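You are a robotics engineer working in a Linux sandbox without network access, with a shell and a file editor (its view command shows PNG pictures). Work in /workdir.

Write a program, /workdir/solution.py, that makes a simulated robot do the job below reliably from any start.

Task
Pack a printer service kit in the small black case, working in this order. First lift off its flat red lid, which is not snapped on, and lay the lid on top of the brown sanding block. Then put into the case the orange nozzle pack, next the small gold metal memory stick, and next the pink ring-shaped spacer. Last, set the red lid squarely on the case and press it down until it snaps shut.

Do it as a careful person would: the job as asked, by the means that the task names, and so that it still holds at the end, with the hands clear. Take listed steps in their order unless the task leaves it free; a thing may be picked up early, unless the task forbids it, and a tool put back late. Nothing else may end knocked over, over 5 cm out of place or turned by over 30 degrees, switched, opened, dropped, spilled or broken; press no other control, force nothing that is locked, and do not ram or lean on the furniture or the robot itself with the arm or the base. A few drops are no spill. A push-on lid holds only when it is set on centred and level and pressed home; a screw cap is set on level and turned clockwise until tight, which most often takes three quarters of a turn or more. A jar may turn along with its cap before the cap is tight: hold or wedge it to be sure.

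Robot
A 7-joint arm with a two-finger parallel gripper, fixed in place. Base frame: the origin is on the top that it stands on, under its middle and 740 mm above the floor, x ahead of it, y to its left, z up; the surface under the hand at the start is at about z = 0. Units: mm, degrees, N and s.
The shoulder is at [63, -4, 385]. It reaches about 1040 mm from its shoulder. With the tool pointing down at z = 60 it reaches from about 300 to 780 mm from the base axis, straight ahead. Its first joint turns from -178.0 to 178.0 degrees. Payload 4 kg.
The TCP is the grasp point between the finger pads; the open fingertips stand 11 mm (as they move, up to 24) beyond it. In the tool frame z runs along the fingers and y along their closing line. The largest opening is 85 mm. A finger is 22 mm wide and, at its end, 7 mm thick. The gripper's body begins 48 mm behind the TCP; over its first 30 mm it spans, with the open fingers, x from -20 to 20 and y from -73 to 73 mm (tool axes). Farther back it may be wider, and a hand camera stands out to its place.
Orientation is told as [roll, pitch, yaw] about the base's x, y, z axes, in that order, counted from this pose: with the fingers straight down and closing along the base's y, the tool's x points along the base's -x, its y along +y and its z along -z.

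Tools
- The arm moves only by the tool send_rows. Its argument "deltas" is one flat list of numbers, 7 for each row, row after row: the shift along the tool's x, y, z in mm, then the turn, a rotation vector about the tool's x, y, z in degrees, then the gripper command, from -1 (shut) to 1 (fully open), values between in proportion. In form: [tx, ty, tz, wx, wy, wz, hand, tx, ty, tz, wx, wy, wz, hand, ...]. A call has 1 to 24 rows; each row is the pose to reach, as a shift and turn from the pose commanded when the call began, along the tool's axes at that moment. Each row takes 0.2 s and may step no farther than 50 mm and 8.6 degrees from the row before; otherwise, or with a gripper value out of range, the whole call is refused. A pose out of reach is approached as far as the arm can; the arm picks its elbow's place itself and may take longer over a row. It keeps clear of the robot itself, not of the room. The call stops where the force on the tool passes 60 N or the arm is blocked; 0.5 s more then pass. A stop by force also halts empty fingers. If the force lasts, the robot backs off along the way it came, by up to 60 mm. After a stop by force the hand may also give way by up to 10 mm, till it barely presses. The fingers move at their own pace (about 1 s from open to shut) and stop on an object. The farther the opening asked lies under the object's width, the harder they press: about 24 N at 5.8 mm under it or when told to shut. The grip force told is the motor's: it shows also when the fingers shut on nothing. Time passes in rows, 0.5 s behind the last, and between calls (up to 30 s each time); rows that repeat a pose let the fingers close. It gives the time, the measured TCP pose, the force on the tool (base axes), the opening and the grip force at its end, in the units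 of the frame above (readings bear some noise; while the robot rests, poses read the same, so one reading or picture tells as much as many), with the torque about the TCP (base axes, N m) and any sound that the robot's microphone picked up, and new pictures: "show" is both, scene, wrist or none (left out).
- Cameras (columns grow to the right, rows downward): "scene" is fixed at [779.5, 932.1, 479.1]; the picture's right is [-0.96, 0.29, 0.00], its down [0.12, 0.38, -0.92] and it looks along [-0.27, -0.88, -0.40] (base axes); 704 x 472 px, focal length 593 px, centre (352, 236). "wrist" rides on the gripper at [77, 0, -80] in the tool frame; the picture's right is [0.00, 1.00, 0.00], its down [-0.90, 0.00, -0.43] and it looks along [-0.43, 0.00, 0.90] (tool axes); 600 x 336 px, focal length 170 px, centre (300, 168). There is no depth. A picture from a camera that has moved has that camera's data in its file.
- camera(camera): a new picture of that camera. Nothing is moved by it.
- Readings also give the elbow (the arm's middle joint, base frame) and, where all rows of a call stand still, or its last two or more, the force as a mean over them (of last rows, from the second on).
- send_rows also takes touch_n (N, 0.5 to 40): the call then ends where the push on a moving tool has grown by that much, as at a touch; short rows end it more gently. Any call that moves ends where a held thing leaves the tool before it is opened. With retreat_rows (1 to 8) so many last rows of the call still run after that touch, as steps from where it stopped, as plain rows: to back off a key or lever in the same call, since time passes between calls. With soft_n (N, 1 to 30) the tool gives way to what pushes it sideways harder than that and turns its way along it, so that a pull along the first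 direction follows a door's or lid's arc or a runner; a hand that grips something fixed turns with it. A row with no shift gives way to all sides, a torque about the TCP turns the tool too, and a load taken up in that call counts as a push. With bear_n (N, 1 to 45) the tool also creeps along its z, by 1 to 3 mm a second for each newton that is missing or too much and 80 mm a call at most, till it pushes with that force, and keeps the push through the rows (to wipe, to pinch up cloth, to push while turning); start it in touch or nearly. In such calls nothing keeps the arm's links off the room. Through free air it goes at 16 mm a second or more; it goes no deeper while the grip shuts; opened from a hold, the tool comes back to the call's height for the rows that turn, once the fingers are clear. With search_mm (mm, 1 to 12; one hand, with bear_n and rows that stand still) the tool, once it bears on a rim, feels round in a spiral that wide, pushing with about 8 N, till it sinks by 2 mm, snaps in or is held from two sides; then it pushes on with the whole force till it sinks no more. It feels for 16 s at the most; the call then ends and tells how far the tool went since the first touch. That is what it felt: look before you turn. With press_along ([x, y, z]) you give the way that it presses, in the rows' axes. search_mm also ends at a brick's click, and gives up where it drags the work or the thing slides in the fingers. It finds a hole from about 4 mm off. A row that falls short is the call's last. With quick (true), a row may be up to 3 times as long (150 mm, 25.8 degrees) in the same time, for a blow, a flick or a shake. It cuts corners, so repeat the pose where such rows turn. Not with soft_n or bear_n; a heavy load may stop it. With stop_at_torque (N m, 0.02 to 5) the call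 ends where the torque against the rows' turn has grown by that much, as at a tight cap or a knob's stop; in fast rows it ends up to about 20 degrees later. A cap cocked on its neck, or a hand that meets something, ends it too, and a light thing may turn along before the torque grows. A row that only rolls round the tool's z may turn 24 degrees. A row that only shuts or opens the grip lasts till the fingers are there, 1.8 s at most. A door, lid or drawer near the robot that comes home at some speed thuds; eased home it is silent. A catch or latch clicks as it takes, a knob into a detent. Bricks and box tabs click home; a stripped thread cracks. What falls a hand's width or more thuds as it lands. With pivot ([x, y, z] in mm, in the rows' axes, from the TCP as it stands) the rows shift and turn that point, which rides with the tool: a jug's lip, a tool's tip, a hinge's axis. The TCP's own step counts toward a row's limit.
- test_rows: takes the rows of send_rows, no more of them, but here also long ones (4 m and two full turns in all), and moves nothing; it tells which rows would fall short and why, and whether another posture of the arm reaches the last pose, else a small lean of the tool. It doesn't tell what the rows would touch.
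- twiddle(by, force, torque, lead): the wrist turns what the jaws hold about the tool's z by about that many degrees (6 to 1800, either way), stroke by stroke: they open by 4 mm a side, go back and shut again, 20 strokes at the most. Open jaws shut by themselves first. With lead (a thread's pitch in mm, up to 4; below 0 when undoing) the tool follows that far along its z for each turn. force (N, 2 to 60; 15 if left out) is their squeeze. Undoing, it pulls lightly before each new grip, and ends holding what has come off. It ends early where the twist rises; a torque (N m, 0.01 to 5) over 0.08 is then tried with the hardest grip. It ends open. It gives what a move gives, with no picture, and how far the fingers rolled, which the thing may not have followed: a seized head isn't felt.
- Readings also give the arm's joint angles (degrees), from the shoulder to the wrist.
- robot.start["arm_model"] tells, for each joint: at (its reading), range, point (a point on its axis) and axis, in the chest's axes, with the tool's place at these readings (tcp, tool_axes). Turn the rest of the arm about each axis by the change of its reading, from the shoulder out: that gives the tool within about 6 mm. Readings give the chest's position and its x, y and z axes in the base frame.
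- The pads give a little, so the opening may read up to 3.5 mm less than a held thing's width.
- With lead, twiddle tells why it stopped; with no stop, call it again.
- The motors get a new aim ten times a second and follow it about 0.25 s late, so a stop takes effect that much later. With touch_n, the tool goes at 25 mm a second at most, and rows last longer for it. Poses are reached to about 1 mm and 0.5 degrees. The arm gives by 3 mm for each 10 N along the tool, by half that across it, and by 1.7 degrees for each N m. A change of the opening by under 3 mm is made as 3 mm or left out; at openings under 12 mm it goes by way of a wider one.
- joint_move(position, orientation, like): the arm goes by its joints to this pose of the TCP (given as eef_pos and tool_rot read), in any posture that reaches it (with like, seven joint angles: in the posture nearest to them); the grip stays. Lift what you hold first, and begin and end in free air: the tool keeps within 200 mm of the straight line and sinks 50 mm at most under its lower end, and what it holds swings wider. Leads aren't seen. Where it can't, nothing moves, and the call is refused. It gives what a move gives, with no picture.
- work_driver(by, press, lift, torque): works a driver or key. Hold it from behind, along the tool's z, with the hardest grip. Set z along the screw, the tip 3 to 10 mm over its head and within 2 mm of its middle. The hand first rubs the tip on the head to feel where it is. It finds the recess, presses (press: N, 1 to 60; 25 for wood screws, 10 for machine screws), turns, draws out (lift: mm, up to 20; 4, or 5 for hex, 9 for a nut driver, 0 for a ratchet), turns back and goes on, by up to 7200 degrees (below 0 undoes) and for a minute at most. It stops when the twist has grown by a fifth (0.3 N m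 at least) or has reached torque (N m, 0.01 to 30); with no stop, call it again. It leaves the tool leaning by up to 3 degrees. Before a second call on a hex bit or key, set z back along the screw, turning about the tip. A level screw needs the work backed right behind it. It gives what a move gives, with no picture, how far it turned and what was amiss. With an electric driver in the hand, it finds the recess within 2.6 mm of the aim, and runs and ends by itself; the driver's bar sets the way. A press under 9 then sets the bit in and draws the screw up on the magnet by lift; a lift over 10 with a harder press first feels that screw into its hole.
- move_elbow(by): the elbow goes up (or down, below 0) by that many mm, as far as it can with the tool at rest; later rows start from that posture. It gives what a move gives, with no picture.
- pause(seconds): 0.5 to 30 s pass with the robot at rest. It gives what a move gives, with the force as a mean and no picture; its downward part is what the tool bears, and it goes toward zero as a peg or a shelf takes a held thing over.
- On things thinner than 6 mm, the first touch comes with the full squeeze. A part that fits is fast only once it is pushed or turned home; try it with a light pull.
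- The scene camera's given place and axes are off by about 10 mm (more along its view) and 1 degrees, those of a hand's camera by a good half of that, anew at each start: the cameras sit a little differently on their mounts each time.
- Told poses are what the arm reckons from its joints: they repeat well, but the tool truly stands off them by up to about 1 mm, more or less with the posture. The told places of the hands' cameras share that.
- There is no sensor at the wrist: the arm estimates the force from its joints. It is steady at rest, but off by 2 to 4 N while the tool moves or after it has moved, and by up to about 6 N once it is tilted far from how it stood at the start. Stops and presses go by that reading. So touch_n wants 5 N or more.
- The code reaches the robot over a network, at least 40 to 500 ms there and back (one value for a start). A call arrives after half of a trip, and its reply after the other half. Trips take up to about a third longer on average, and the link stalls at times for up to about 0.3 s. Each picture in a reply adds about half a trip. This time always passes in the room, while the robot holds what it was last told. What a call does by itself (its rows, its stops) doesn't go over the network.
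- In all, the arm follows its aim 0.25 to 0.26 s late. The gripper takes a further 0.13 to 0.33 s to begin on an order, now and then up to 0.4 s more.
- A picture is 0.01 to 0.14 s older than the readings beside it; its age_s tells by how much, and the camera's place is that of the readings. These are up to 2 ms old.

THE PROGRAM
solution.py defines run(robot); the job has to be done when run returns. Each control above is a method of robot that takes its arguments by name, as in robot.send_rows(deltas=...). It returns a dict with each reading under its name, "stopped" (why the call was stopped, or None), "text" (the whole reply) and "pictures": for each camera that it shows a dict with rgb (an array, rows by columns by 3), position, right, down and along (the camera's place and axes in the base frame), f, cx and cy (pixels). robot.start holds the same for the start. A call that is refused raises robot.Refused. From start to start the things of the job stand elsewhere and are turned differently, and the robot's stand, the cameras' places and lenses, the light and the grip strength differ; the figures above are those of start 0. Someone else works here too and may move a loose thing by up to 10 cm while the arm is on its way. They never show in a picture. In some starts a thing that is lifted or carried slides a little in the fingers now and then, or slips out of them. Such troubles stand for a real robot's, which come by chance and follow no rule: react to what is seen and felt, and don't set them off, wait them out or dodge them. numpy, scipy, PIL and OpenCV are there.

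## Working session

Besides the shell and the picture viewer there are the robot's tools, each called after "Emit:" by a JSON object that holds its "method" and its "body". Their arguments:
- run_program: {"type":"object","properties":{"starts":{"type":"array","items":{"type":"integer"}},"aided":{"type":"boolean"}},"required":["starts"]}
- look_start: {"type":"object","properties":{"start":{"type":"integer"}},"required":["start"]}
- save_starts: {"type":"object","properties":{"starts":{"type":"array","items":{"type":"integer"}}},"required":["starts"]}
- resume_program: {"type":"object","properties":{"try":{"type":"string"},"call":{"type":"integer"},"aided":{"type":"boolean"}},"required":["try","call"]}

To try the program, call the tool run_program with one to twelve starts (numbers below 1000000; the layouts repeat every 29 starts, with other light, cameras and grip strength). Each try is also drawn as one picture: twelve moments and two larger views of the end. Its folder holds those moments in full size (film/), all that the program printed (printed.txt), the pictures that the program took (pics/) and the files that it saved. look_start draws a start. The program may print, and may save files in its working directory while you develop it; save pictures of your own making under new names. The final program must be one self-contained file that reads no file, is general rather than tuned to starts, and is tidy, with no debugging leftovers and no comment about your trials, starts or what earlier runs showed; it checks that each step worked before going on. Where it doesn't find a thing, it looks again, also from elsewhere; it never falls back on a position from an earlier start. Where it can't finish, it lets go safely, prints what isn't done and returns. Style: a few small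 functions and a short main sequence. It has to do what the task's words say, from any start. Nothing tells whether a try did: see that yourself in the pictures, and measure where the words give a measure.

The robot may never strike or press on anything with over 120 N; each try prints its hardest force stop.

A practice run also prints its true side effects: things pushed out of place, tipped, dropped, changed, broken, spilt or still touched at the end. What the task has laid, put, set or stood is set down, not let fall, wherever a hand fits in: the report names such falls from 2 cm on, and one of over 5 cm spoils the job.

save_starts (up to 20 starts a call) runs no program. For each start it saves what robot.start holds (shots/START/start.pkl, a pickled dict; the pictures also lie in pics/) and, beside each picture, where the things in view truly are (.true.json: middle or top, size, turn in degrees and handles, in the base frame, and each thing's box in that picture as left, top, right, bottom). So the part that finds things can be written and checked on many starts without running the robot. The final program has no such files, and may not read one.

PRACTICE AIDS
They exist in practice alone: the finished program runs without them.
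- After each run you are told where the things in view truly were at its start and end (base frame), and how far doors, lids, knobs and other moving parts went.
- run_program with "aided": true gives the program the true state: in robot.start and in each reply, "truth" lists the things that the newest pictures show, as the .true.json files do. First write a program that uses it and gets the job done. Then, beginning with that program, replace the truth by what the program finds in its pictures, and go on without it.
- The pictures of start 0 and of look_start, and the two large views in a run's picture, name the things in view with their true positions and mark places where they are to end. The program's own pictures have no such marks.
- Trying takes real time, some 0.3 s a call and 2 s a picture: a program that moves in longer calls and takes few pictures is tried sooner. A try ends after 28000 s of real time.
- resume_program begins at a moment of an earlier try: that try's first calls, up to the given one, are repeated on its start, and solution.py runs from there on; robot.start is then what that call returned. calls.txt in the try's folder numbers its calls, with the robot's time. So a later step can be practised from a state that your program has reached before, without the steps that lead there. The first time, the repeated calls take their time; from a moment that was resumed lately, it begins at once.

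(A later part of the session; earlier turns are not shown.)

Emit:
{"method": "run_program", "body": {"starts": [38,40,42,43,45,46], "aided": true}}

```text
start 38: the program ran to its end; ended at 440 s after 226 calls; force stops 0; side effects: none; picture: runs/032_start38/film.png
truly, at the start (base frame, mm): fuse case lid middle [575.0, 199.0, 67.0], turned 90.0 degrees; sanding block middle [424.0, 96.0, 15.0], turned 44.0 degrees; nozzle pack middle [721.0, 356.0, 9.0], turned 139.0 degrees; fuse case middle [575.0, 198.0, 30.0], turned 90.0 degrees; metal memory stick middle [368.0, 260.0, 3.0], turned -103.0 degrees; pink printed spacer middle [569.0, 284.0, 10.0], turned 169.0 degrees; cross screwdriver middle [480.0, -170.0, 15.0], turned -178.0 degrees; blue printed gear middle [585.0, -100.0, 10.0], turned 79.0 degrees; grey printed bracket middle [490.0, -102.0, 18.0], turned -32.0 degrees; orange filament spool middle [610.0, -380.0, 453.0], turned -140.0 degrees; pink printed cube middle [588.0, -38.0, 13.0], turned 116.0 degrees; hex key middle [670.0, -165.0, 3.0], turned -175.0 degrees; blue printed hook middle [651.0, -73.0, 8.0], turned -106.0 degrees; masking tape middle [390.0, -380.0, 433.0], turned 180.0 degrees; white printed spacer middle [698.0, -116.0, 10.0], turned 42.0 degrees; parts bin middle [465.0, -335.0, 63.0], turned 180.0 degrees
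truly, at the end (base frame, mm): fuse case lid middle [576.0, 196.0, 66.0], turned 90.0 degrees; sanding block middle [424.0, 96.0, 15.0], turned 44.0 degrees; fuse case middle [576.0, 196.0, 30.0], turned 90.0 degrees; stuck first layer middle [750.0, 140.0, 9.0], turned 180.0 degrees; spare build plate middle [750.0, 140.0, 3.0], turned 180.0 degrees; pink printed cube middle [588.0, -38.0, 13.0], turned 116.0 degrees; ruler middle [750.0, 35.0, 2.0], turned 180.0 degrees; green printed cube middle [710.0, -15.0, 13.0], turned -143.0 degrees; steel tweezers middle [434.0, -30.0, 4.0], turned 166.0 degrees; tweezer leaf middle [437.0, -36.0, 4.0], turned to -0.0 degrees (shut 0.0, open 4.0); blue printed hook middle [651.0, -73.0, 8.0], turned -106.0 degrees; blue printed gear middle [585.0, -100.0, 10.0], turned 79.0 degrees; grey printed bracket middle [490.0, -102.0, 18.0], turned -32.0 degrees; orange printed gear middle [765.0, -50.0, 10.0], turned 180.0 degrees; sponge middle [250.0, 150.0, 16.0]; orange printed star middle [818.0, -19.0, 6.0], turned 153.0 degrees
truly, parts that move: tweezer leaf turns from 0 (shut) to 4 (open) degrees: -0 at the start, -0 to -0 on the way, -0 at the end
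112 DROP lid [402. 177.  91.]
113 heard thud
114 RETRY the lid slipped out
190 RETRY the pack slipped out
219 DROP pack [479. 177. 110.]
222 RETRY the pack slipped out
300 DROP stick [415. 242.  93.]
302 RETRY the stick slipped out
380 DROP spacer [577. 168.  99.]
383 RETRY the spacer slipped out
389 confirm spacer [567. 169.  32.] False pic 61
end 440 snapped True cpu 42

start 40: the program ran to its end; ended at 680 s after 344 calls; force stops 0; side effects: none; picture: runs/032_start40/film.png
truly, at the start (base frame, mm): fuse case lid middle [407.0, 157.0, 67.0], turned -122.0 degrees; sanding block middle [533.0, 16.0, 15.0], turned -175.0 degrees; nozzle pack middle [650.0, 354.0, 9.0], turned -92.0 degrees; fuse case middle [407.0, 157.0, 30.0], turned -122.0 degrees; metal memory stick middle [342.0, 295.0, 3.0], turned 138.0 degrees; pink printed spacer middle [567.0, 298.0, 10.0], turned 72.0 degrees; steel tweezers middle [434.0, -80.0, 4.0], turned 166.0 degrees; tweezer leaf middle [437.0, -86.0, 4.0], turned to -0.0 degrees (shut 0.0, open 4.0); sponge middle [250.0, 100.0, 16.0]; pink printed cube middle [588.0, -88.0, 13.0], turned 116.0 degrees; grey printed bracket middle [490.0, -152.0, 18.0], turned -32.0 degrees
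truly, at the end (base frame, mm): fuse case lid middle [535.0, 16.0, 36.0], turned -175.0 degrees; sanding block middle [534.0, 16.0, 15.0], turned -175.0 degrees; nozzle pack middle [390.0, 173.0, 13.0], turned 64.0 degrees; fuse case middle [384.0, 164.0, 30.0], turned -115.0 degrees; metal memory stick middle [486.0, 317.0, 3.0], turned -57.0 degrees; pink printed spacer middle [567.0, 298.0, 10.0], turned 72.0 degrees; sponge middle [250.0, 100.0, 16.0]; stuck first layer middle [750.0, 90.0, 9.0], turned 180.0 degrees; spare build plate middle [750.0, 90.0, 3.0], turned 180.0 degrees; steel tweezers middle [434.0, -80.0, 4.0], turned 166.0 degrees
truly, parts that move: tweezer leaf turns from 0 (shut) to 4 (open) degrees: -0 at the start, -0 to -0 on the way, -0 at the end
88 DROP lid [504. 122.  92.]
89 heard thud
90 RETRY the lid slipped out
150 DROP pack [442. 156. 122.]
153 RETRY the pack slipped out
247 DROP pack [488. 311. 106.]
250 RETRY the pack slipped out
338 RETRY the fingers missed the stick
360 RETRY the stick has moved
380 DROP stick [471. 160.  90.]
381 heard thud
382 RETRY the stick slipped out
420 LAID stick True [485. 321. 105.] [36. 51. -1. 88.  1. 41. -4.]
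420 RETRY the stick had to be moved first
446 RETRY the stick slipped out
485 RETRY the stick slipped out
513 RETRY the fingers missed the stick
525 LAID stick False [468. 145. 107.] [  9.  50.  -0.  95. -18.  51. -32.]
539 RETRY the stick wasn't felt where it was seen
555 LAID stick False [462. 129. 250.] [ 20.  16.   1. 130.   4.  10.  -7.]
569 RETRY the stick wasn't felt where it was seen
586 LAID stick False [462. 129. 251.] [ 19.  16.   1. 130.   6.  10.  -8.]
600 RETRY the stick wasn't felt where it was seen
615 LAID stick False [462. 129. 250.] [ 19.  16.   1. 130.   7.   9.  -9.]
636 DRAGGED stick
636 RETRY the stick had to be moved first
678 LAID stick True [485. 317. 104.] [36. 51. -1. 89.  1. 41. -4.]
678 RETRY the stick had to be moved first
Stopped: the stick had to be moved first. Not done: put the memory stick into the case; put the spacer into the case; snap the lid shut on the case.
end 680 snapped False cpu 70

start 42: the program ran to its end; ended at 213 s after 105 calls; force stops 0; side effects: none; picture: runs/032_start42/film.png
truly, at the start (base frame, mm): fuse case lid middle [398.0, 232.0, 67.0], turned -61.0 degrees; sanding block middle [432.0, 93.0, 15.0], turned -139.0 degrees; nozzle pack middle [731.0, 426.0, 9.0], turned 152.0 degrees; fuse case middle [397.0, 232.0, 30.0], turned -61.0 degrees; metal memory stick middle [252.0, 233.0, 3.0], turned -23.0 degrees; pink printed spacer middle [573.0, 331.0, 10.0], turned -132.0 degrees; sponge middle [250.0, 150.0, 16.0]
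truly, at the end (base frame, mm): fuse case lid middle [439.0, 149.0, 6.0], turned -139.0 degrees; sanding block middle [472.0, 91.0, 15.0], turned -139.0 degrees; nozzle pack middle [731.0, 426.0, 9.0], turned 152.0 degrees; fuse case middle [397.0, 233.0, 30.0], turned -61.0 degrees; metal memory stick middle [252.0, 233.0, 3.0], turned -23.0 degrees; pink printed spacer middle [573.0, 331.0, 10.0], turned -132.0 degrees; sponge middle [250.0, 150.0, 16.0]; steel tweezers middle [434.0, -30.0, 4.0], turned 166.0 degrees; tweezer leaf middle [437.0, -36.0, 4.0], turned to -0.0 degrees (shut 0.0, open 4.0); pink printed cube middle [588.0, -38.0, 13.0], turned 116.0 degrees
truly, parts that move: tweezer leaf turns from 0 (shut) to 4 (open) degrees: -0 at the start, -0 to -0 on the way, -0 at the end
111 DROP lid [378. 154.  92.]
115 RETRY the lid slipped out
129 LAID lid False [426. 222. 250.] [ 34.  16.   1. 129.  13.  10. -18.]
144 DRAGGED lid
144 RETRY the lid had to be moved first
155 LAID lid False [425. 222. 250.] [ 32.  16.  -0. 129.  12.  10. -17.]
167 RETRY the lid wasn't felt where it was seen
183 LAID lid False [426. 222. 250.] [ 33.  16.  -0. 129.  14.  10. -19.]
198 DRAGGED lid
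198 RETRY the lid had to be moved first
209 LAID lid False [426. 220. 250.] [ 31.  16.  -2. 129.  15.  10. -19.]
Stopped: the lid is out of reach. Not done: lay the lid on the sanding block; put the nozzle pack into the case; put the memory stick into the case; put the spacer into the case; snap the lid shut on the case.
end 212 snapped False cpu 20

start 43: the program ran to its end; ended at 582 s after 327 calls; force stops 0; side effects: none; picture: runs/032_start43/film.png
truly, at the start (base frame, mm): fuse case lid middle [378.0, 184.0, 67.0], turned 159.0 degrees; sanding block middle [547.0, 140.0, 15.0], turned -89.0 degrees; nozzle pack middle [566.0, 395.0, 9.0], turned 103.0 degrees; fuse case middle [379.0, 184.0, 30.0], turned 159.0 degrees; metal memory stick middle [132.0, 309.0, 3.0], turned 81.0 degrees; pink printed spacer middle [424.0, 399.0, 10.0], turned -171.0 degrees; sponge middle [250.0, 200.0, 16.0]
truly, at the end (base frame, mm): fuse case lid middle [380.0, 184.0, 67.0], turned -21.0 degrees; sanding block middle [548.0, 140.0, 15.0], turned -89.0 degrees; fuse case middle [380.0, 184.0, 30.0], turned 159.0 degrees; sponge middle [250.0, 200.0, 16.0]; tweezer leaf middle [437.0, 14.0, 4.0], turned to -0.0 degrees (shut 0.0, open 4.0); steel tweezers middle [434.0, 20.0, 4.0], turned 166.0 degrees; grey printed bracket middle [490.0, -52.0, 18.0], turned -32.0 degrees; wire brush middle [300.0, -68.0, 20.0], turned -179.0 degrees; pink printed cube middle [588.0, 12.0, 13.0], turned 116.0 degrees; blue printed gear middle [585.0, -50.0, 10.0], turned 79.0 degrees; cross screwdriver middle [480.0, -120.0, 15.0], turned -178.0 degrees; blue printed hook middle [651.0, -23.0, 8.0], turned -106.0 degrees; pliers middle [259.0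, -162.0, 8.0], turned 180.0 degrees; green printed cube middle [710.0, 35.0, 13.0], turned -143.0 degrees; microfibre cloth middle [23.0, 105.0, 3.0], its own corners [[174.0, 272.0, 3.0], [-142.0, 255.0, 4.0], [-128.0, -61.0, 3.0], [190.0, -46.0, 5.0]], 100% lying open; spare build plate middle [750.0, 190.0, 3.0], turned 180.0 degrees
truly, parts that move: tweezer leaf turns from 0 (shut) to 4 (open) degrees: -0 at the start, -0 to -0 on the way, -0 at the end
106 DROP lid [447. 141.  91.]
109 RETRY the lid slipped out
148 RETRY the lid slipped out
205 DROP pack [541. 372. 122.]
208 RETRY the pack slipped out
249 DROP pack [404. 201. 122.]
252 RETRY the pack slipped out
287 RETRY the case doesn't stay put
327 DROP stick [433. 265.  89.]
330 RETRY the stick slipped out
390 DROP spacer [428. 373. 103.]
391 heard thud
392 RETRY the spacer slipped out
528 LAID lid True [501. 328. 108.] [ 12.  67.  -0. 123.  49. -71.   9.]
528 RETRY the lid didn't snap shut
end 582 snapped True cpu 48

start 45: the program ran to its end; ended at 763 s after 379 calls; force stops 0; side effects: fuse case was dropped, not set down; picture: runs/032_start45/film.png
truly, at the start (base frame, mm): fuse case lid middle [449.0, 348.0, 67.0], turned 180.0 degrees; sanding block middle [376.0, 160.0, 15.0], turned 121.0 degrees; nozzle pack middle [576.0, 305.0, 9.0], turned 78.0 degrees; fuse case middle [450.0, 348.0, 30.0], turned 180.0 degrees; metal memory stick middle [237.0, 403.0, 3.0], turned -49.0 degrees; pink printed spacer middle [499.0, 521.0, 10.0], turned 46.0 degrees; sponge middle [250.0, 200.0, 16.0]
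truly, at the end (base frame, mm): fuse case lid middle [440.0, 346.0, 67.0], turned 169.0 degrees; sanding block middle [376.0, 160.0, 15.0], turned 121.0 degrees; fuse case middle [440.0, 346.0, 30.0], turned 169.0 degrees; sponge middle [250.0, 200.0, 16.0]; steel tweezers middle [434.0, 20.0, 4.0], turned 166.0 degrees; tweezer leaf middle [437.0, 14.0, 4.0], turned to -0.0 degrees (shut 0.0, open 4.0); grey printed bracket middle [490.0, -52.0, 18.0], turned -32.0 degrees
truly, parts that move: tweezer leaf turns from 0 (shut) to 4 (open) degrees: -0 at the start, -0 to -0 on the way, -0 at the end
0 REFUSED joint_move it found no way there; nothing moved [83. 23. -6. 89.  2. 68. 91.] [ 88.  23.   0. 108.   2.  39. -10.]
5 RETRY the hand was stopped on its way
6 REFUSED joint_move it found no way there; nothing moved [81. 19. -6. 92.  0. 64. 50.] [ 88.  23.   0. 108.   2.  39. -10.]
10 RETRY the hand was stopped on its way up
11 REFUSED joint_move it found no way there; nothing moved [82. 18. -6. 97.  0. 58. 28.] [ 88.  23.   0. 108.   2.  39. -10.]
14 RETRY the hand was stopped on its way up
15 REFUSED joint_move it found no way there; nothing moved [82. 18. -6. 97.  0. 58. 26.] [ 88.  23.   0. 108.   2.  39. -10.]
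18 RETRY the hand was stopped on its way up
19 REFUSED joint_move it found no way there; nothing moved [82. 18. -6. 97.  0. 58. 22.] [ 88.  23.   0. 108.   2.  39. -10.]
123 DROP lid [456. 284.  95.]
127 RETRY the lid slipped out
203 DROP pack [465. 271. 122.]
206 RETRY the pack slipped out
248 RETRY the pack slipped out
309 DROP pack [422. 309. 132.]
310 heard thud
312 RETRY the pack slipped out
334 RETRY the fingers met something beside the pack
443 DROP stick [301. 352.  95.]
446 RETRY the stick slipped out
512 DROP spacer [359. 401.  97.]
515 RETRY the spacer slipped out
538 RETRY the fingers missed the spacer
554 RETRY the spacer has moved
701 LAID lid True [583. 318. 107.] [ 12.  67.   2. 112.  50. -66.  -2.]
701 RETRY the lid didn't snap shut
end 763 snapped True cpu 63

start 46: the program ran to its end; ended at 442 s after 245 calls; force stops 0; side effects: none; picture: runs/032_start46/film.png
truly, at the start (base frame, mm): fuse case lid middle [378.0, 235.0, 67.0], turned 43.0 degrees; sanding block middle [415.0, 87.0, 15.0], turned 95.0 degrees; nozzle pack middle [517.0, 104.0, 9.0], turned -169.0 degrees; fuse case middle [378.0, 235.0, 30.0], turned 43.0 degrees; metal memory stick middle [140.0, 326.0, 3.0], turned -94.0 degrees; pink printed spacer middle [152.0, 425.0, 10.0], turned 105.0 degrees; sponge middle [250.0, 150.0, 16.0]
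truly, at the end (base frame, mm): fuse case lid middle [377.0, 236.0, 67.0], turned 43.0 degrees; sanding block middle [415.0, 87.0, 15.0], turned 95.0 degrees; fuse case middle [376.0, 236.0, 30.0], turned 43.0 degrees; sponge middle [250.0, 152.0, 16.0]; tweezer leaf middle [437.0, -36.0, 4.0], turned to -0.0 degrees (shut 0.0, open 4.0); steel tweezers middle [434.0, -30.0, 4.0], turned 166.0 degrees; pink printed cube middle [588.0, -38.0, 13.0], turned 116.0 degrees; grey printed bracket middle [490.0, -102.0, 18.0], turned -32.0 degrees; wire brush middle [300.0, -118.0, 20.0], turned -179.0 degrees; spare build plate middle [750.0, 140.0, 3.0], turned 180.0 degrees; blue printed gear middle [585.0, -100.0, 10.0], turned 79.0 degrees; microfibre cloth middle [23.0, 55.0, 3.0], its own corners [[174.0, 222.0, 3.0], [-142.0, 205.0, 4.0], [-128.0, -111.0, 3.0], [190.0, -96.0, 5.0]], 100% lying open
truly, parts that move: tweezer leaf turns from 0 (shut) to 4 (open) degrees: -0 at the start, -0 to -0 on the way, -0 at the end
87 DROP lid [319.  81.  91.]
90 RETRY the lid slipped out
103 LAID lid False [402. 264. 250.] [ 39.  17.  -1. 128.  15.  11. -20.]
110 RETRY the lid wasn't felt where it was seen
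171 DROP pack [490. 121. 114.]
175 RETRY the pack slipped out
214 DROP pack [460. 205. 107.]
217 RETRY the pack slipped out
294 DROP stick [285. 322.  89.]
296 RETRY the stick slipped out
352 DROP spacer [184. 364.  99.]
353 heard thud
354 RETRY the spacer slipped out
end 441 snapped True cpu 40
```

```bash
cd /workdir && cat build.sh && cat src/a_head.py
```

```text
#!/bin/sh
cd /workdir; cat src/a_head.py src/b_see.py src/c_bench.py src/d_plan.py src/e_job.py > solution.py
[ "$1" = final ] || cat dev/debug.py >> solution.py
[ "$1" = drop ] && cat dev/inject.py >> solution.py
python3 -m py_compile solution.py && wc -l solution.py
"""Pack the printer service kit in the black case and snap its red lid shut.

Poses are 4x4 matrices in the base frame (mm). A thing's pose is that of its middle, with x along
its length. Things are found by their colours and measured by fitting their outlines to the edges
in the hand camera's pictures.
"""
from dataclasses import dataclass
from itertools import product

import cv2
import numpy as np
from numpy.linalg import inv, norm
from scipy.optimize import least_squares
from scipy.spatial.transform import Rotation

# A thing can lie on those listed before it.
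SIZE = {"case": (110, 60, 60), "block": (110, 62, 30), "lid": (112, 62, 12),
        "pack": (80, 40, 18), "stick": (50, 16, 6), "spacer": (22, 22, 20)}
WALL, FLOOR, RIM = 3, 4, 60     # of the case
IN_OR_ON_CASE = {"lid": [RIM], "pack": [FLOOR, RIM], "stick": [FLOOR], "spacer": [FLOOR]}
PACK_PITCH = 52                 # the fingers don't fit in beside the pack, so it goes in nose first

SHOULDER, UPPER_ARM, FOREARM, HAND = (60, 0, 385), 421, 314, 310
OPEN = 85
CLEAR = 85                      # hand and load travel above this height
TOUCH = 6                       # N

FAINT = 0.03                    # edges weaker than this are noise or shadows
SAMPLES = 60                    # points on an outline
LIKELY, SURE, CERTAIN = 0.35, 0.5, 0.75     # scores of a fit
# How far a fit may shift (mm) and turn (degrees) a thing that lies flat, lies anyhow or is held.
FLAT, FREE, HELD = np.array([(30, 30, 0, 0, 0, 30), (30, 30, 10, 10, 10, 30), (2, 2, 0.3, 0.3, 0.3, 3)])
# Where the hand searches from: swing from the bench's middle, distance from the base, roll and lean.
LOOKOUTS = [(0, 480, 0, 25), (0, 380, 0, 0), (22, 480, 70, 25), (0, 700, 0, 25), (22, 380, 45, 25),
            (15, 640, 90, 40), (-18, 480, -70, 25), (-18, 380, -45, 25), (-15, 640, -90, 40)]
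# The other ways in which a thing can stand or lean once it has been dropped, as turns from lying flat.
STANCES = {"lid": [(0, 18, 0), (0, 38, 0), (32, 0, 0), (62, 0, 0), (90, 0, 0)],
           "pack": [(90, 0, 0), (0, 90, 0), (0, 25, 0), (0, 52, 0)],
           "stick": [(90, 0, 0)], "spacer": [(90, 0, 0)]}
# Tilts from which a thing settles flat when it is let go.
SETTLING = [(0, 0, 0)] + [side * np.array(tilt) for tilt in ((45, 0, 0), (0, 25, 0), (0, 45, 0), (0, 65, 0), (0, 75, 0))
                          for side in (-1, 1)]


class Retry(Exception):
    """A step went wrong and has to be begun anew."""


class GiveUp(Exception):
    """The job can't be finished."""


# ---------------------------------------------------------------- geometry

def shift(x=0.0, y=0.0, z=0.0):
    pose = np.eye(4)
    pose[:3, 3] = x, y, z
    return pose


def turn(x=0.0, y=0.0, z=0.0):
    """The turn by a rotation vector in degrees."""
    pose = np.eye(4)
    pose[:3, :3] = cv2.Rodrigues(np.radians([x, y, z]))[0]
    return pose


def nudge(numbers):
    return shift(*numbers[:3]) @ turn(*numbers[3:])


def apply(pose, points):
    return points @ pose[:3, :3].T + pose[:3, 3]


def wrap(angle, period=360):
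    return (angle + period / 2) % period - period / 2


def bearing(vector):
    return np.degrees(np.arctan2(vector[1], vector[0]))


def rotation_vector(pose):
    return Rotation.from_matrix(pose[:3, :3]).as_rotvec(degrees=True)


def tilt_to(direction):
    """The rotation vector that tilts straight down to that direction."""
    axis = np.cross((0, 0, -1), direction)
    return axis / max(norm(axis), 1e-9) * np.degrees(np.arctan2(norm(axis), -direction[2]))


def close(a, b, distance, angle):
    return norm(a[:3, 3] - b[:3, 3]) < distance and norm(rotation_vector(inv(a) @ b)) < angle


def lowest(pose, size):
    return pose[2, 3] - np.abs(pose[2, :3]) @ size / 2


def highest(pose, size):
    return 2 * pose[2, 3] - lowest(pose, size)


def upended(pose):
    return np.abs(pose[2, :3]).argmax() != 2


def upright(name, pose):
    """The thing's pose and size with its axes renamed, so that z points up and x along the longer side."""
    up = np.abs(pose[2, :3]).argmax()
    order = [*np.delete(range(3), up), up]
    frame = pose[:, order + [3]] * (1, 1, np.sign(pose[2, up]), 1)
    frame[:3, 1] = np.cross(frame[:3, 2], frame[:3, 0])
    return frame, np.take(SIZE[name], order)


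def resting(name, pose, z):
    return shift(z=z - lowest(pose, SIZE[name])) @ pose


def lying_flat(name, pose, z):
    return resting(name, shift(*pose[:3, 3]) @ turn(z=bearing(pose[:, 0])), z)


def box(x, y, z):
    """A box, as pose and size, from its spans along the axes."""
    spans = np.array([x, y, z], float)
    return shift(*spans.mean(1)), np.abs(spans[:, 1] - spans[:, 0])


def moved(pose, boxes, margin=0):
    return [(pose @ place, np.add(size, 2 * margin)) for place, size in boxes]


def solid(name, pose):
    """The thing as boxes; the case is its four walls."""
    if name != "case":
        return [(pose, SIZE[name])]
    x, y, z = np.array(SIZE[name]) / 2
    return moved(pose, [box((side * x, side * (x - WALL)), (-y, y), (-z, z)) for side in (-1, 1)]
                 + [box((-x, x), (side * y, side * (y - WALL)), (-z, z)) for side in (-1, 1)])


def gap(boxes, others):
    """Least room between two sets of boxes, by separating axes; negative if they overlap."""
    (a, size_a), (b, size_b) = (map(np.array, zip(*group)) for group in (boxes, others))
    axes_a, axes_b = np.broadcast_arrays(a[:, None, :3, :3].swapaxes(2, 3), b[None, :, :3, :3].swapaxes(2, 3))
    crossed = np.cross(axes_a[:, :, :, None], axes_b[:, :, None]).reshape(len(a), len(b), 9, 3)
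    axes = np.concatenate([axes_a, axes_b, crossed / np.maximum(norm(crossed, axis=3, keepdims=True), 1e-6)], 2)
    between = np.abs(np.einsum("abki,abi->abk", axes, a[:, None, :3, 3] - b[None, :, :3, 3]))
    half_a = np.einsum("abkj,aj->abk", np.abs(axes @ axes_a.swapaxes(2, 3)), size_a / 2)
    half_b = np.einsum("abkj,bj->abk", np.abs(axes @ axes_b.swapaxes(2, 3)), size_b / 2)
    return np.where(norm(axes, axis=3) > 0.5, between - half_a - half_b, -np.inf).max(2).min()


# ---------------------------------------------------------------- the arm

def pointing_down(heading=0.0, lean=0.0):
    """Tool turn with the camera on the side of heading and the fingertips leaning that way."""
    return turn(z=heading) @ turn(y=-lean) @ turn(x=180)


def fingertip(opening):
    """How far the fingertips stand beyond the TCP; they swing on 57.5 mm links."""
    return np.sqrt(57.5 ** 2 - (opening / 2 - 5.5) ** 2) - 33


def hand_boxes(opening):
    """The hand in the tool frame: two fingertips, two fingers, two knuckles, links, wrist and camera."""
    tip, half, links = fingertip(opening), opening / 2, 62 + opening / 7
    fingers = [box((-wide, wide), (side * half, side * (half + thick)), (tip - end, tip - start))
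               for wide, thick, start, end in ((11, 7, 0, 6.5), (11, 13.5, 6.5, 39), (20, 32, 39, 66))
               for side in (-1, 1)]
    return fingers + [box((-20, 20), (-links, links), (-100, -48)),
                      box((-58, 42), (-42, 42), (-300, -72)),
                      box((40, 100), (-20, 20), (-150, -68))]


def tool_at(joints):
    a, b, c, d, e, f, g = joints
    elbow = shift(*SHOULDER) @ turn(z=a) @ turn(y=b) @ turn(z=-c) @ shift(z=UPPER_ARM)
    return elbow @ turn(y=d) @ shift(z=FOREARM) @ turn(z=-e) @ turn(y=f) @ turn(z=180 - g) @ shift(z=HAND)


def posture(tool, like=np.zeros(7)):
    """The joint angles for a tool pose, with the elbow straight up and the wrist as near as may be to like."""
    wrist = apply(tool, np.array([0, 0, -HAND])) - SHOULDER
    bend = np.arccos(np.clip((wrist @ wrist - UPPER_ARM ** 2 - FOREARM ** 2) / (2 * UPPER_ARM * FOREARM), -1, 1))
    pitch = np.arccos(wrist[2] / norm(wrist)) - np.arctan2(FOREARM * np.sin(bend), UPPER_ARM + FOREARM * np.cos(bend))
    swing, pitch, bend = bearing(wrist), np.degrees(pitch), np.degrees(bend)
    rest = turn(y=-pitch - bend) @ turn(z=-swing) @ tool
    side = wrap(bearing(rest[:, 2]) + like[4], 180) - like[4]
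    rest = turn(z=-side) @ rest
    flex = np.degrees(np.arctan2(rest[0, 2], rest[2, 2]))
    return np.array([swing, pitch, 0, bend, -side, flex, wrap(180 - bearing((turn(y=-flex) @ rest)[:, 0]))])


def strain(tool):
    """How near a tool pose takes the joints to their limits; infinite if it is out of reach."""
    bend, _, flex, roll = np.abs(posture(tool)[3:])
    if not 22 < bend < 142 or flex > 110 or roll > 160:
        return np.inf
    return (max(0, 42 - bend, bend - 136) / 7 + max(0, 12 - flex) / 12
            + roll / 200 + max(0, roll - 115) / 15)


class Arm:
    """Moves to poses in the base frame and keeps the newest readings."""

    def __init__(self, robot):
        self.robot = robot
        self.opening = OPEN
        self.asked = OPEN       # the opening last asked for
        self.load = None        # name of the held thing and its pose in the tool frame
        self.taken_at = None
        self.dropped = set()
        self.blocked = 0        # how often the arm has run into something
        self.snapped = False
        self.note(robot.start)

    def note(self, reply):
        """Keep the readings; True if something stopped the tool."""
        closed_by = self.opening - reply["grip_width"]
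        self.opening, self.joints = reply["grip_width"], np.array(reply["joint angles"])
        self.tool = shift(*reply["eef_pos"])
        self.tool[:3, :3] = Rotation.from_euler("xyz", reply["tool_rot"], degrees=True).as_matrix() * (-1, 1, -1)
        self.snapped |= "snap" in str(reply.get("heard"))
        if self.load and (self.opening < 3 or closed_by > 14 or "left the tool" in str(reply["stopped"])):
            name, self.load = self.load[0], None
            self.dropped.add(name)
            raise Retry(f"the {name} slipped out")
        return bool(reply["stopped"])

    def move(self, goal, step=20, rows=2, **options):
        """Go in a straight line; True if something stopped the tool."""
        change = inv(self.tool) @ goal
        numbers = np.r_[change[:3, 3], rotation_vector(change)]
        rows = int(np.clip(np.ceil(max(norm(numbers[:3]) / step, norm(numbers[3:]) / 5)), rows, 24))
        deltas = [[*numbers * (k + 1) / rows, 2 * self.asked / OPEN - 1] for k in range(rows)]
        return self.note(self.robot.send_rows(deltas=np.ravel(deltas).tolist(), **options))

    def feel(self, goal):
        """Move gently; True if the tool touched something. The force reading can jump, so an early touch is tested."""
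        touched = self.move(goal, step=4, touch_n=TOUCH)
        return touched and (close(self.tool, goal, 12, 10) or self.move(goal, step=4, touch_n=TOUCH))

    def grip(self, opening):
        self.asked = min(opening, OPEN)
        self.move(self.tool)

    def headroom(self, tool):
        parts = hand_boxes(self.opening) + (solid(*self.load) if self.load else [])
        return min(lowest(*part) for part in moved(tool, parts)) - CLEAR

    def above(self, tool):
        """The pose straight over this one in which hand and load clear everything on the bench."""
        return shift(z=max(0, -self.headroom(tool))) @ tool

    def rise(self, extra=0):
        goal = shift(z=extra) @ self.above(self.tool)
        if not close(self.tool, goal, 3, 1) and self.move(goal, step=15):
            raise Retry("the hand was stopped on its way up")

    def swing(self, tool, joints, halvings=4):
        """Go by the joints, so that the elbow stays up.

        A way is halved if it is long or sags, or if it flips the wrist or swings wide with a load.
        """
        way = np.linspace(self.joints, joints, 9)
        halfway, turns = self.above(tool_at(way[4])), np.abs(joints - self.joints)
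        awkward = turns[:6].max() > 60 or min(self.headroom(tool_at(j)) for j in way) < -7
        if self.load:
            inward = (((self.tool + tool) / 2 - halfway) @ self.load[1])[:2, 3]
            awkward |= joints[5] * self.joints[5] < 0 and turns.max() > 32
            if strain(shift(*inward) @ halfway) < np.inf:
                halfway, awkward = shift(*inward) @ halfway, awkward or norm(inward) > 30
        if halvings and awkward:
            self.swing(halfway, posture(halfway, way[4]), halvings - 1)
            return self.swing(tool, joints, halvings - 1)
        angles = Rotation.from_matrix(tool[:3, :3] * (-1, 1, -1)).as_euler("xyz", degrees=True)
        try:
            stopped = self.note(self.robot.joint_move(position=tool[:3, 3].tolist(), orientation=angles.tolist(),
                                                      like=joints.tolist()))
        except self.robot.Refused:
            stopped = self.move(tool)
        if stopped:
            self.blocked += 1
            self.rise(50)
            raise (Retry if self.blocked < 3 else GiveUp)("the hand was stopped on its way")

    def travel(self, goal):
        """Go over the things on the bench to the pose above goal."""
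        self.rise()
        self.swing(self.above(goal), posture(self.above(goal)))
```

```bash
cd /workdir && cat src/e_job.py
```

```text
# ---------------------------------------------------------------- taking and setting down

def take(arm, bench, name, grips, places):
    """Take the thing with a grip that lets it be set down on one of the places; False if there is no such grip."""
    if arm.snapped:
        raise GiveUp("the lid has snapped shut too early")
    for looks in range(3):
        grip = best_grip(bench, name, grips(name, bench.poses[name]), places)
        if grip is None:
            return False
        arm.grip(grip.opening)
        hover = arm.above(shift(z=50) @ grip.tool)
        if looks and close(arm.tool, hover, 15, 12):
            break
        arm.travel(hover)
        if looks < 2:
            bench.look()
            if not bench.locate(name):
                raise Retry(f"the {name} has moved")
    bench.tried.append(grip)
    bench.taken.add(name)
    arm.move(hover)
    if arm.feel(grip.tool) and arm.tool[2, 3] > grip.tool[2, 3] + 7:
        bench.bumps += 1
        raise Retry(f"the fingers met something beside the {name}")
    held = inv(arm.tool) @ grip.thing
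    arm.grip(0)
    if abs(arm.opening - grip.width + 1) > 4:
        raise Retry(f"the fingers missed the {name}")
    arm.load, arm.taken_at = (name, shift(y=-held[1, 3]) @ held), arm.tool
    del bench.poses[name]
    bench.bumps = 0
    arm.rise(30 if name == "pack" else 10)      # the pack overhangs the fingers and may swing down
    return True


def lower(arm, goal):
    """Bring the load straight down; True if it comes to rest there."""
    arm.move(arm.above(goal))
    if arm.load[0] == "pack":       # no deeper, or the fingertips could get wedged in the case
        arm.feel(goal)
    elif not any(arm.feel(shift(z=-deeper) @ goal) for deeper in (7, 18)):      # a tilted load turns before it is felt
        return False
    return arm.tool[2, 3] < goal[2, 3] + 8


def let_go(arm):
    arm.load = None
    arm.grip(arm.opening + 6)


def put_back(arm):
    arm.travel(arm.taken_at)
    lower(arm, arm.taken_at)
    let_go(arm)
    arm.rise(30)


def set_down(arm, bench, support):
    """Look at the load and its support from the side and from above, then set it down."""
    name = arm.load[0]
    for aside in (100, 0, 0, 0):
        _, goal, pose = best_place(bench, name, places_for(bench, name, support), arm.load[1], arm.opening,
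                                   turning=0 if aside else 25)
        if goal is None:
            put_back(arm)
            raise Retry(f"the {name} can't be set down as it is held")
        if not aside and close(arm.tool, arm.above(goal), 10, 8):
            if not lower(arm, goal):
                raise Retry(f"the {name} didn't come to rest where it should")
            let_go(arm)
            bench.poses[name] = pose
            arm.move(arm.above(shift(z=55) @ arm.tool), step=10)
            return
        views = [goal @ shift(y=side * aside) for side in (-1, 1)]
        arm.travel(min(views, key=lambda tool: strain(arm.above(tool)) + norm(tool[:2, 3] - bench.middle()) / 200))
        bench.look()
        bench.check_load()
        if aside:
            bench.locate(support)
        else:
            bench.spot(support)         # from here the load may hide it, unless it was moved
    raise Retry(f"the {support} doesn't stay put")


def lay_out(arm, bench, name, flip=0):
    """Move a thing that can't be used as it lies to a free spot, to settle flat there; False if no grip allows it."""
    places = [(resting(name, spot @ turn(z=yaw) @ turn(*tilt) @ turn(x=flip), 0), cost + norm(tilt) / 10)
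              for (spot, cost), yaw, tilt in product(bench.free_spots(), range(0, 360, 30), SETTLING)]
    if not take(arm, bench, name, any_grips, places):
        return False
    _, goal, _ = best_place(bench, name, places, arm.load[1], arm.opening)
    if goal is None:
        put_back(arm)
        raise Retry(f"the {name} can't be laid out as it is held")
    arm.travel(goal)
    if not lower(arm, goal) and arm.tool[2, 3] > goal[2, 3]:
        raise Retry(f"something is in the way of the {name}")
    let_go(arm)
    arm.move(arm.tool @ shift(z=-20), step=5)
    arm.rise()
    return True


def touch_top(arm, bench, name):
    """Bring the shut fingertips down on the thing."""
    tool = best_press(bench, name)
    if strain(tool) == np.inf:
        raise GiveUp(f"the {name} is out of reach")
    arm.grip(0)
    arm.travel(shift(z=20) @ tool)
    if not arm.feel(shift(z=-5) @ tool) or arm.tool[2, 3] > tool[2, 3] + 7:
        del bench.poses[name]
        raise Retry(f"the {name} wasn't felt where it was seen")


def drag(arm, bench, name):
    """Draw a thing that no grip fits on away from what hems it in."""
    touch_top(arm, bench, name)
    pose = bench.poses.pop(name)
    others = bench.beside(name, pose)
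    steps = [shift(*45 * turn(z=heading)[:2, 0]) for heading in range(0, 360, 20)]
    step = max(steps, key=lambda step: min(gap(solid(name, step @ pose), others), 25) - strain(step @ arm.tool)
               - norm((step @ pose)[:2, 3] - bench.middle()) / 20)
    bench.taken.add(name)
    arm.move(step @ arm.tool, step=4, bear_n=TOUCH)
    arm.rise(60)


# ---------------------------------------------------------------- the steps of the job

def survey(arm, bench):
    arm.travel(shift(*bench.middle(), 260) @ pointing_down(bearing(bench.middle()), 10))
    bench.look()
    if "case" not in bench.poses:
        bench.calibrate()
    for name in SIZE:
        if name not in bench.poses:
            bench.locate(name)


def in_place(bench, name, support):
    pose = bench.poses[name]
    if name != "lid":
        return support in bench.under(name) and highest(pose, SIZE[name]) < RIM
    leeway = (3, 3) if support == "case" else (10, 15)
    return any(close(pose, place, *leeway) for place, _ in places_for(bench, name, support))


def carry(arm, bench, name, support):
    if not arm.load:
        if name not in bench.poses:
            bench.locate(name)
        if name != "lid" and in_place(bench, name, support):
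            return
        if not take(arm, bench, name, packing_grips, places_for(bench, name, support)):
            if not lay_out(arm, bench, name):
                drag(arm, bench, name)
            raise Retry(f"the {name} had to be moved first")
    set_down(arm, bench, support)
    bench.look()
    if name != "lid":
        bench.spot(support)
    bench.locate(name)
    if not (in_place(bench, name, support) or arm.snapped):
        raise Retry(f"the {name} isn't in its place")


def close_case(arm, bench):
    """Set the lid on and press its middle with the shut fingers, harder and harder until it is heard to snap."""
    if arm.snapped:
        bench.locate("lid")
    else:
        carry(arm, bench, "lid", "case")
    touch_top(arm, bench, "lid")
    for force in (20, 30, 40):
        arm.move(arm.tool, rows=6, bear_n=force)
        if arm.snapped:
            break
    arm.rise(80)
    arm.grip(OPEN)
    bench.look()
    bench.locate("lid")
    if not arm.snapped:
        if "lid" in arm.dropped:        # it may have landed upside down, and its two faces look alike
            lay_out(arm, bench, "lid", flip=180)
        raise Retry("the lid didn't snap shut")


def persist(arm, bench, step, *arguments):
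    """Do a step, beginning it anew when it goes wrong."""
    for _ in range(12):
        try:
            arm.rise()
            return step(arm, bench, *arguments)
        except (Retry, arm.robot.Refused) as trouble:
            reason = trouble
            if not arm.load:
                arm.grip(arm.opening + 8)
    raise GiveUp(reason)


def stand_clear(arm):
    """Put back what is held and lift the hand away, as far as that can be done."""
    try:
        if arm.load:
            put_back(arm)
        arm.rise(80)
    except (Retry, GiveUp, arm.robot.Refused) as trouble:
        print(f"The hand couldn't be cleared: {trouble}.")


STEPS = [("find the things", survey),
         ("lay the lid on the sanding block", carry, "lid", "block"),
         ("put the nozzle pack into the case", carry, "pack", "case"),
         ("put the memory stick into the case", carry, "stick", "case"),
         ("put the spacer into the case", carry, "spacer", "case"),
         ("snap the lid shut on the case", close_case)]


def run(robot):
    arm = Arm(robot)
    bench = Bench(arm)
    for number, (_, *step) in enumerate(STEPS):
        try:
            persist(arm, bench, *step)
        except GiveUp as reason:
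            stand_clear(arm)
            print(f"Stopped: {reason}. Not done: {'; '.join(later[0] for later in STEPS[number:])}.")
            return
```

```bash
cd /workdir && ls runs | tail -20; head -c 5000 runs/032_start45/events.txt; echo; head -40 runs/032_start45/calls.txt | cut -c1-300
```

```text
029_start128
029_start150
030_start30
030_start31
030_start33
030_start35
030_start37
030_start39
031_start30
031_start31
031_start32
031_start36
031_start38
031_start40
032_start38
032_start40
032_start42
032_start43
032_start45
032_start46
0 REFUSED joint_move it found no way there; nothing moved [83. 23. -6. 89.  2. 68. 91.] [ 88.  23.   0. 108.   2.  39. -10.]
3 #2 send_rows [82.5, 452.9, 309.3] [82, 22, -6, 98, 0, 56, 50] w85.2/0.1 F[-1.0, 0.7, 0.0] stopped in row 11: the arm was blocked (arm near the robot's body); the commanded pose is now the measured one None
5 #3 send_rows [82.2, 452.5, 359.3] [81, 19, -6, 92, 0, 64, 50] w85.2/0.0 F[-0.5, 0.5, -2.2] None None
5 RETRY the hand was stopped on its way
6 #4 send_rows [82.1, 452.2, 358.9] [81, 19, -6, 92, 0, 64, 50] w85.2/0.2 F[-0.5, 0.8, -2.2] None None
6 REFUSED joint_move it found no way there; nothing moved [81. 19. -6. 92.  0. 64. 50.] [ 88.  23.   0. 108.   2.  39. -10.]
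8 #6 send_rows [81.9, 452.8, 320.2] [82, 20, -5, 99, 0, 54, 28] w85.2/0.2 F[-1.3, 0.6, -1.3] stopped in row 6: the arm was blocked (arm near the robot's body); the commanded pose is now the measured one None
10 #7 send_rows [81.7, 451.8, 345.9] [82, 18, -6, 97, 0, 58, 28] w85.2/0.0 F[-0.8, 0.2, 0.0] stopped in row 4: the arm was blocked (arm near the robot's body); the commanded pose is now the measured one None
10 RETRY the hand was stopped on its way up
11 #8 send_rows [81.7, 451.9, 345.1] [82, 18, -6, 97, 0, 58, 28] w85.2/0.1 F[-0.8, 0.4, 0.1] None None
11 REFUSED joint_move it found no way there; nothing moved [82. 18. -6. 97.  0. 58. 28.] [ 88.  23.   0. 108.   2.  39. -10.]
13 #10 send_rows [82.0, 452.5, 341.5] [82, 18, -6, 97, 0, 57, 26] w85.2/0.1 F[-1.8, 1.2, 0.1] stopped in row 2: the arm was blocked (arm near the robot's body); the commanded pose is now the measured one None
14 #11 send_rows [81.8, 451.6, 348.6] [82, 18, -6, 97, 0, 58, 26] w85.2/0.2 F[-2.2, 1.3, -1.6] stopped in row 2: the arm was blocked (arm near the robot's body); the commanded pose is now the measured one None
14 RETRY the hand was stopped on its way up
15 #12 send_rows [81.7, 451.6, 347.9] [82, 18, -6, 97, 0, 58, 26] w85.2/0.1 F[-2.2, 1.2, -1.6] None None
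15 REFUSED joint_move it found no way there; nothing moved [82. 18. -6. 97.  0. 58. 26.] [ 88.  23.   0. 108.   2.  39. -10.]
17 #14 send_rows [81.9, 452.3, 338.4] [82, 18, -5, 98, 0, 56, 22] w85.2/0.0 F[-1.8, 1.0, 1.4] stopped in row 3: the arm was blocked (arm near the robot's body); the commanded pose is now the measured one None
18 #15 send_rows [81.8, 452.6, 347.4] [82, 18, -6, 97, 0, 58, 22] w85.2/0.2 F[-2.4, 0.2, -2.5] stopped in row 3: the arm was blocked (arm near the robot's body); the commanded pose is now the measured one None
18 RETRY the hand was stopped on its way up
19 #16 send_rows [81.7, 452.3, 346.8] [82, 18, -6, 97, 0, 58, 22] w85.2/0.2 F[-2.2, 0.2, -2.5] None None
19 REFUSED joint_move it found no way there; nothing moved [82. 18. -6. 97.  0. 58. 22.] [ 88.  23.   0. 108.   2.  39. -10.]
21 #18 send_rows [81.2, 452.5, 260.2] [82, 23, -8, 108, 7, 39, -15] w85.2/0.0 F[-1.4, 1.4, 1.0] None None
pic 0 wrist
pic 1 wrist
26 #21 joint_move [338.5, 382.5, 263.6] [74, 31, 0, 103, 41, 53, -63] w85.2/0.0 F[-3.0, 0.6, -0.5] None None
pic 2 wrist
26 fit lid 0.98 [7.4, 0.1, 0.0] moved 3
28 #23 joint_move [395.9, 365.0, 168.7] [66, 42, 1, 106, 52, 40, -72] w85.2/0.1 F[-3.5, 0.8, 0.9] None None
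pic 3 wrist
28 fit lid 0.99 [5.0, -0.6, 0.0] moved 2
28 confirm lid [454. 351.  67.] True pic 3
33 #25 joint_move [389.9, 298.5, 238.8] [44, 20, 0, 127, 20, 10, -25] w85.2/0.1 F[-3.3, -0.1, 0.5] None None
pic 4 wrist
33 fit lid 0.91 [6.7, 1.1, 0.0] moved 2
40 #27 joint_move [453.6, 347.2, 196.7] [40, 41, -1, 87, 1, 51, 95] w85.2/0.1 F[-1.0, 0.4, -1.1] None None
pic 5 wrist
40 fit lid 0.94 [-1.3, 5.3, 0.0] moved 9
52 #29 joint_move [454.2, 347.4, 196.6] [42, 41, 1, 87, -1, 52, -103] w85.2/0.0 F[-1.6, 1.6, -0.1] None None
pic 6 wrist
52 fit lid 0.88 [-0.1, -6.1, 0.0] moved 8
59 #31 joint_move [474.1, 362.8, 214.1] [40, 50, -1, 66, 0, 74, -3] w85.2/0.0 F[-0.3, 0.6, -0.4] None None
pic 7 wrist
59 fit lid 0.99 [6.5, 0.7, 0.0] moved 2
62 #33 joint_move [453.4, 347.2, 136.7] [41, 47, -1, 89, 1, 44, -5] w85.2/0.0 F[-0.4, 1.3, 0.8] None None
pic 8 wrist
62 fit lid 0.76 [6.2, -0.3, 0.0] moved 1
62 mount [-3.8  2.2  3.8]
pic 9 wrist
65 #36 joint_move [399.8, 220.3, 236.3] [39, 34, 0, 95, 9, 65, -21] w85.2/0.1 F[-0.3, 2.7, -1.7] None None
pic 10 wrist
65 fit block 1.02 [1.0, 0.9, 0.0] moved 1
68 #38 joint_move [389.3, 192.2, 129.7] [37, 43, 0, 105, 12, 47, -23] w85.2/0.0 F[-0.6, 1.5, -0.1] None None
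pic 11 wrist
68 fit block 0.92 [1.4, 0.1, 0.0] moved 1
68 confirm block [376. 160.  15.] True pic 11
pic 12 wrist
72 #41 joint_move [398.9, 267.2, 250.1] [38, 17, -2, 128, 16, 11, -22] w85.2/0.0 F[-2.7, -0.4, -1.2] None None
pic 13 wrist
76 #43 joint_move [527.2, 296.8, 232.9] [35, 36, -1, 92, 9, 42, -14] w85.2/0.1 F[-1.7, 1.3, 0.4] None None
pic 14 wrist
76 fit pack 0.92 [0.7, -1.0, 0.0] moved 1
78 #45 joint_move [551.1, 300.8, 126.1] [35, 48, 1, 91, 10, 30, -15] w85.2/0.0 F[-1.7, -0.7, 1.3] None None
pic 15 wrist
78 fit pack 0.88 [0.0, -0.8, 0.0] moved 1
78 confirm pack [576. 303.   9.] True pic 15
pic 1
1 3.1 s send_rows
2 4.7 s send_rows
3 6.0 s send_rows
4 8.3 s send_rows
5 9.8 s send_rows
6 11.1 s send_rows
7 12.6 s send_rows
8 13.8 s send_rows
9 15.0 s send_rows
10 16.6 s send_rows
11 17.8 s send_rows
12 19.0 s send_rows
13 21.4 s send_rows
14 21.8 s camera
15 22.4 s camera
16 26.1 s joint_move
17 26.5 s camera
18 28.5 s joint_move
19 28.8 s camera
20 32.7 s joint_move
21 33.0 s camera
22 40.3 s joint_move
23 40.6 s camera
24 52.0 s joint_move
25 52.3 s camera
26 58.7 s joint_move
27 59.0 s camera
28 61.9 s joint_move
29 62.2 s camera
30 62.9 s camera
31 65.4 s joint_move
32 65.7 s camera
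33 68.0 s joint_move
34 68.3 s camera
35 68.9 s camera
36 72.3 s joint_move
37 72.6 s camera
38 76.2 s joint_move
39 76.5 s camera
40 78.5 s joint_move
```

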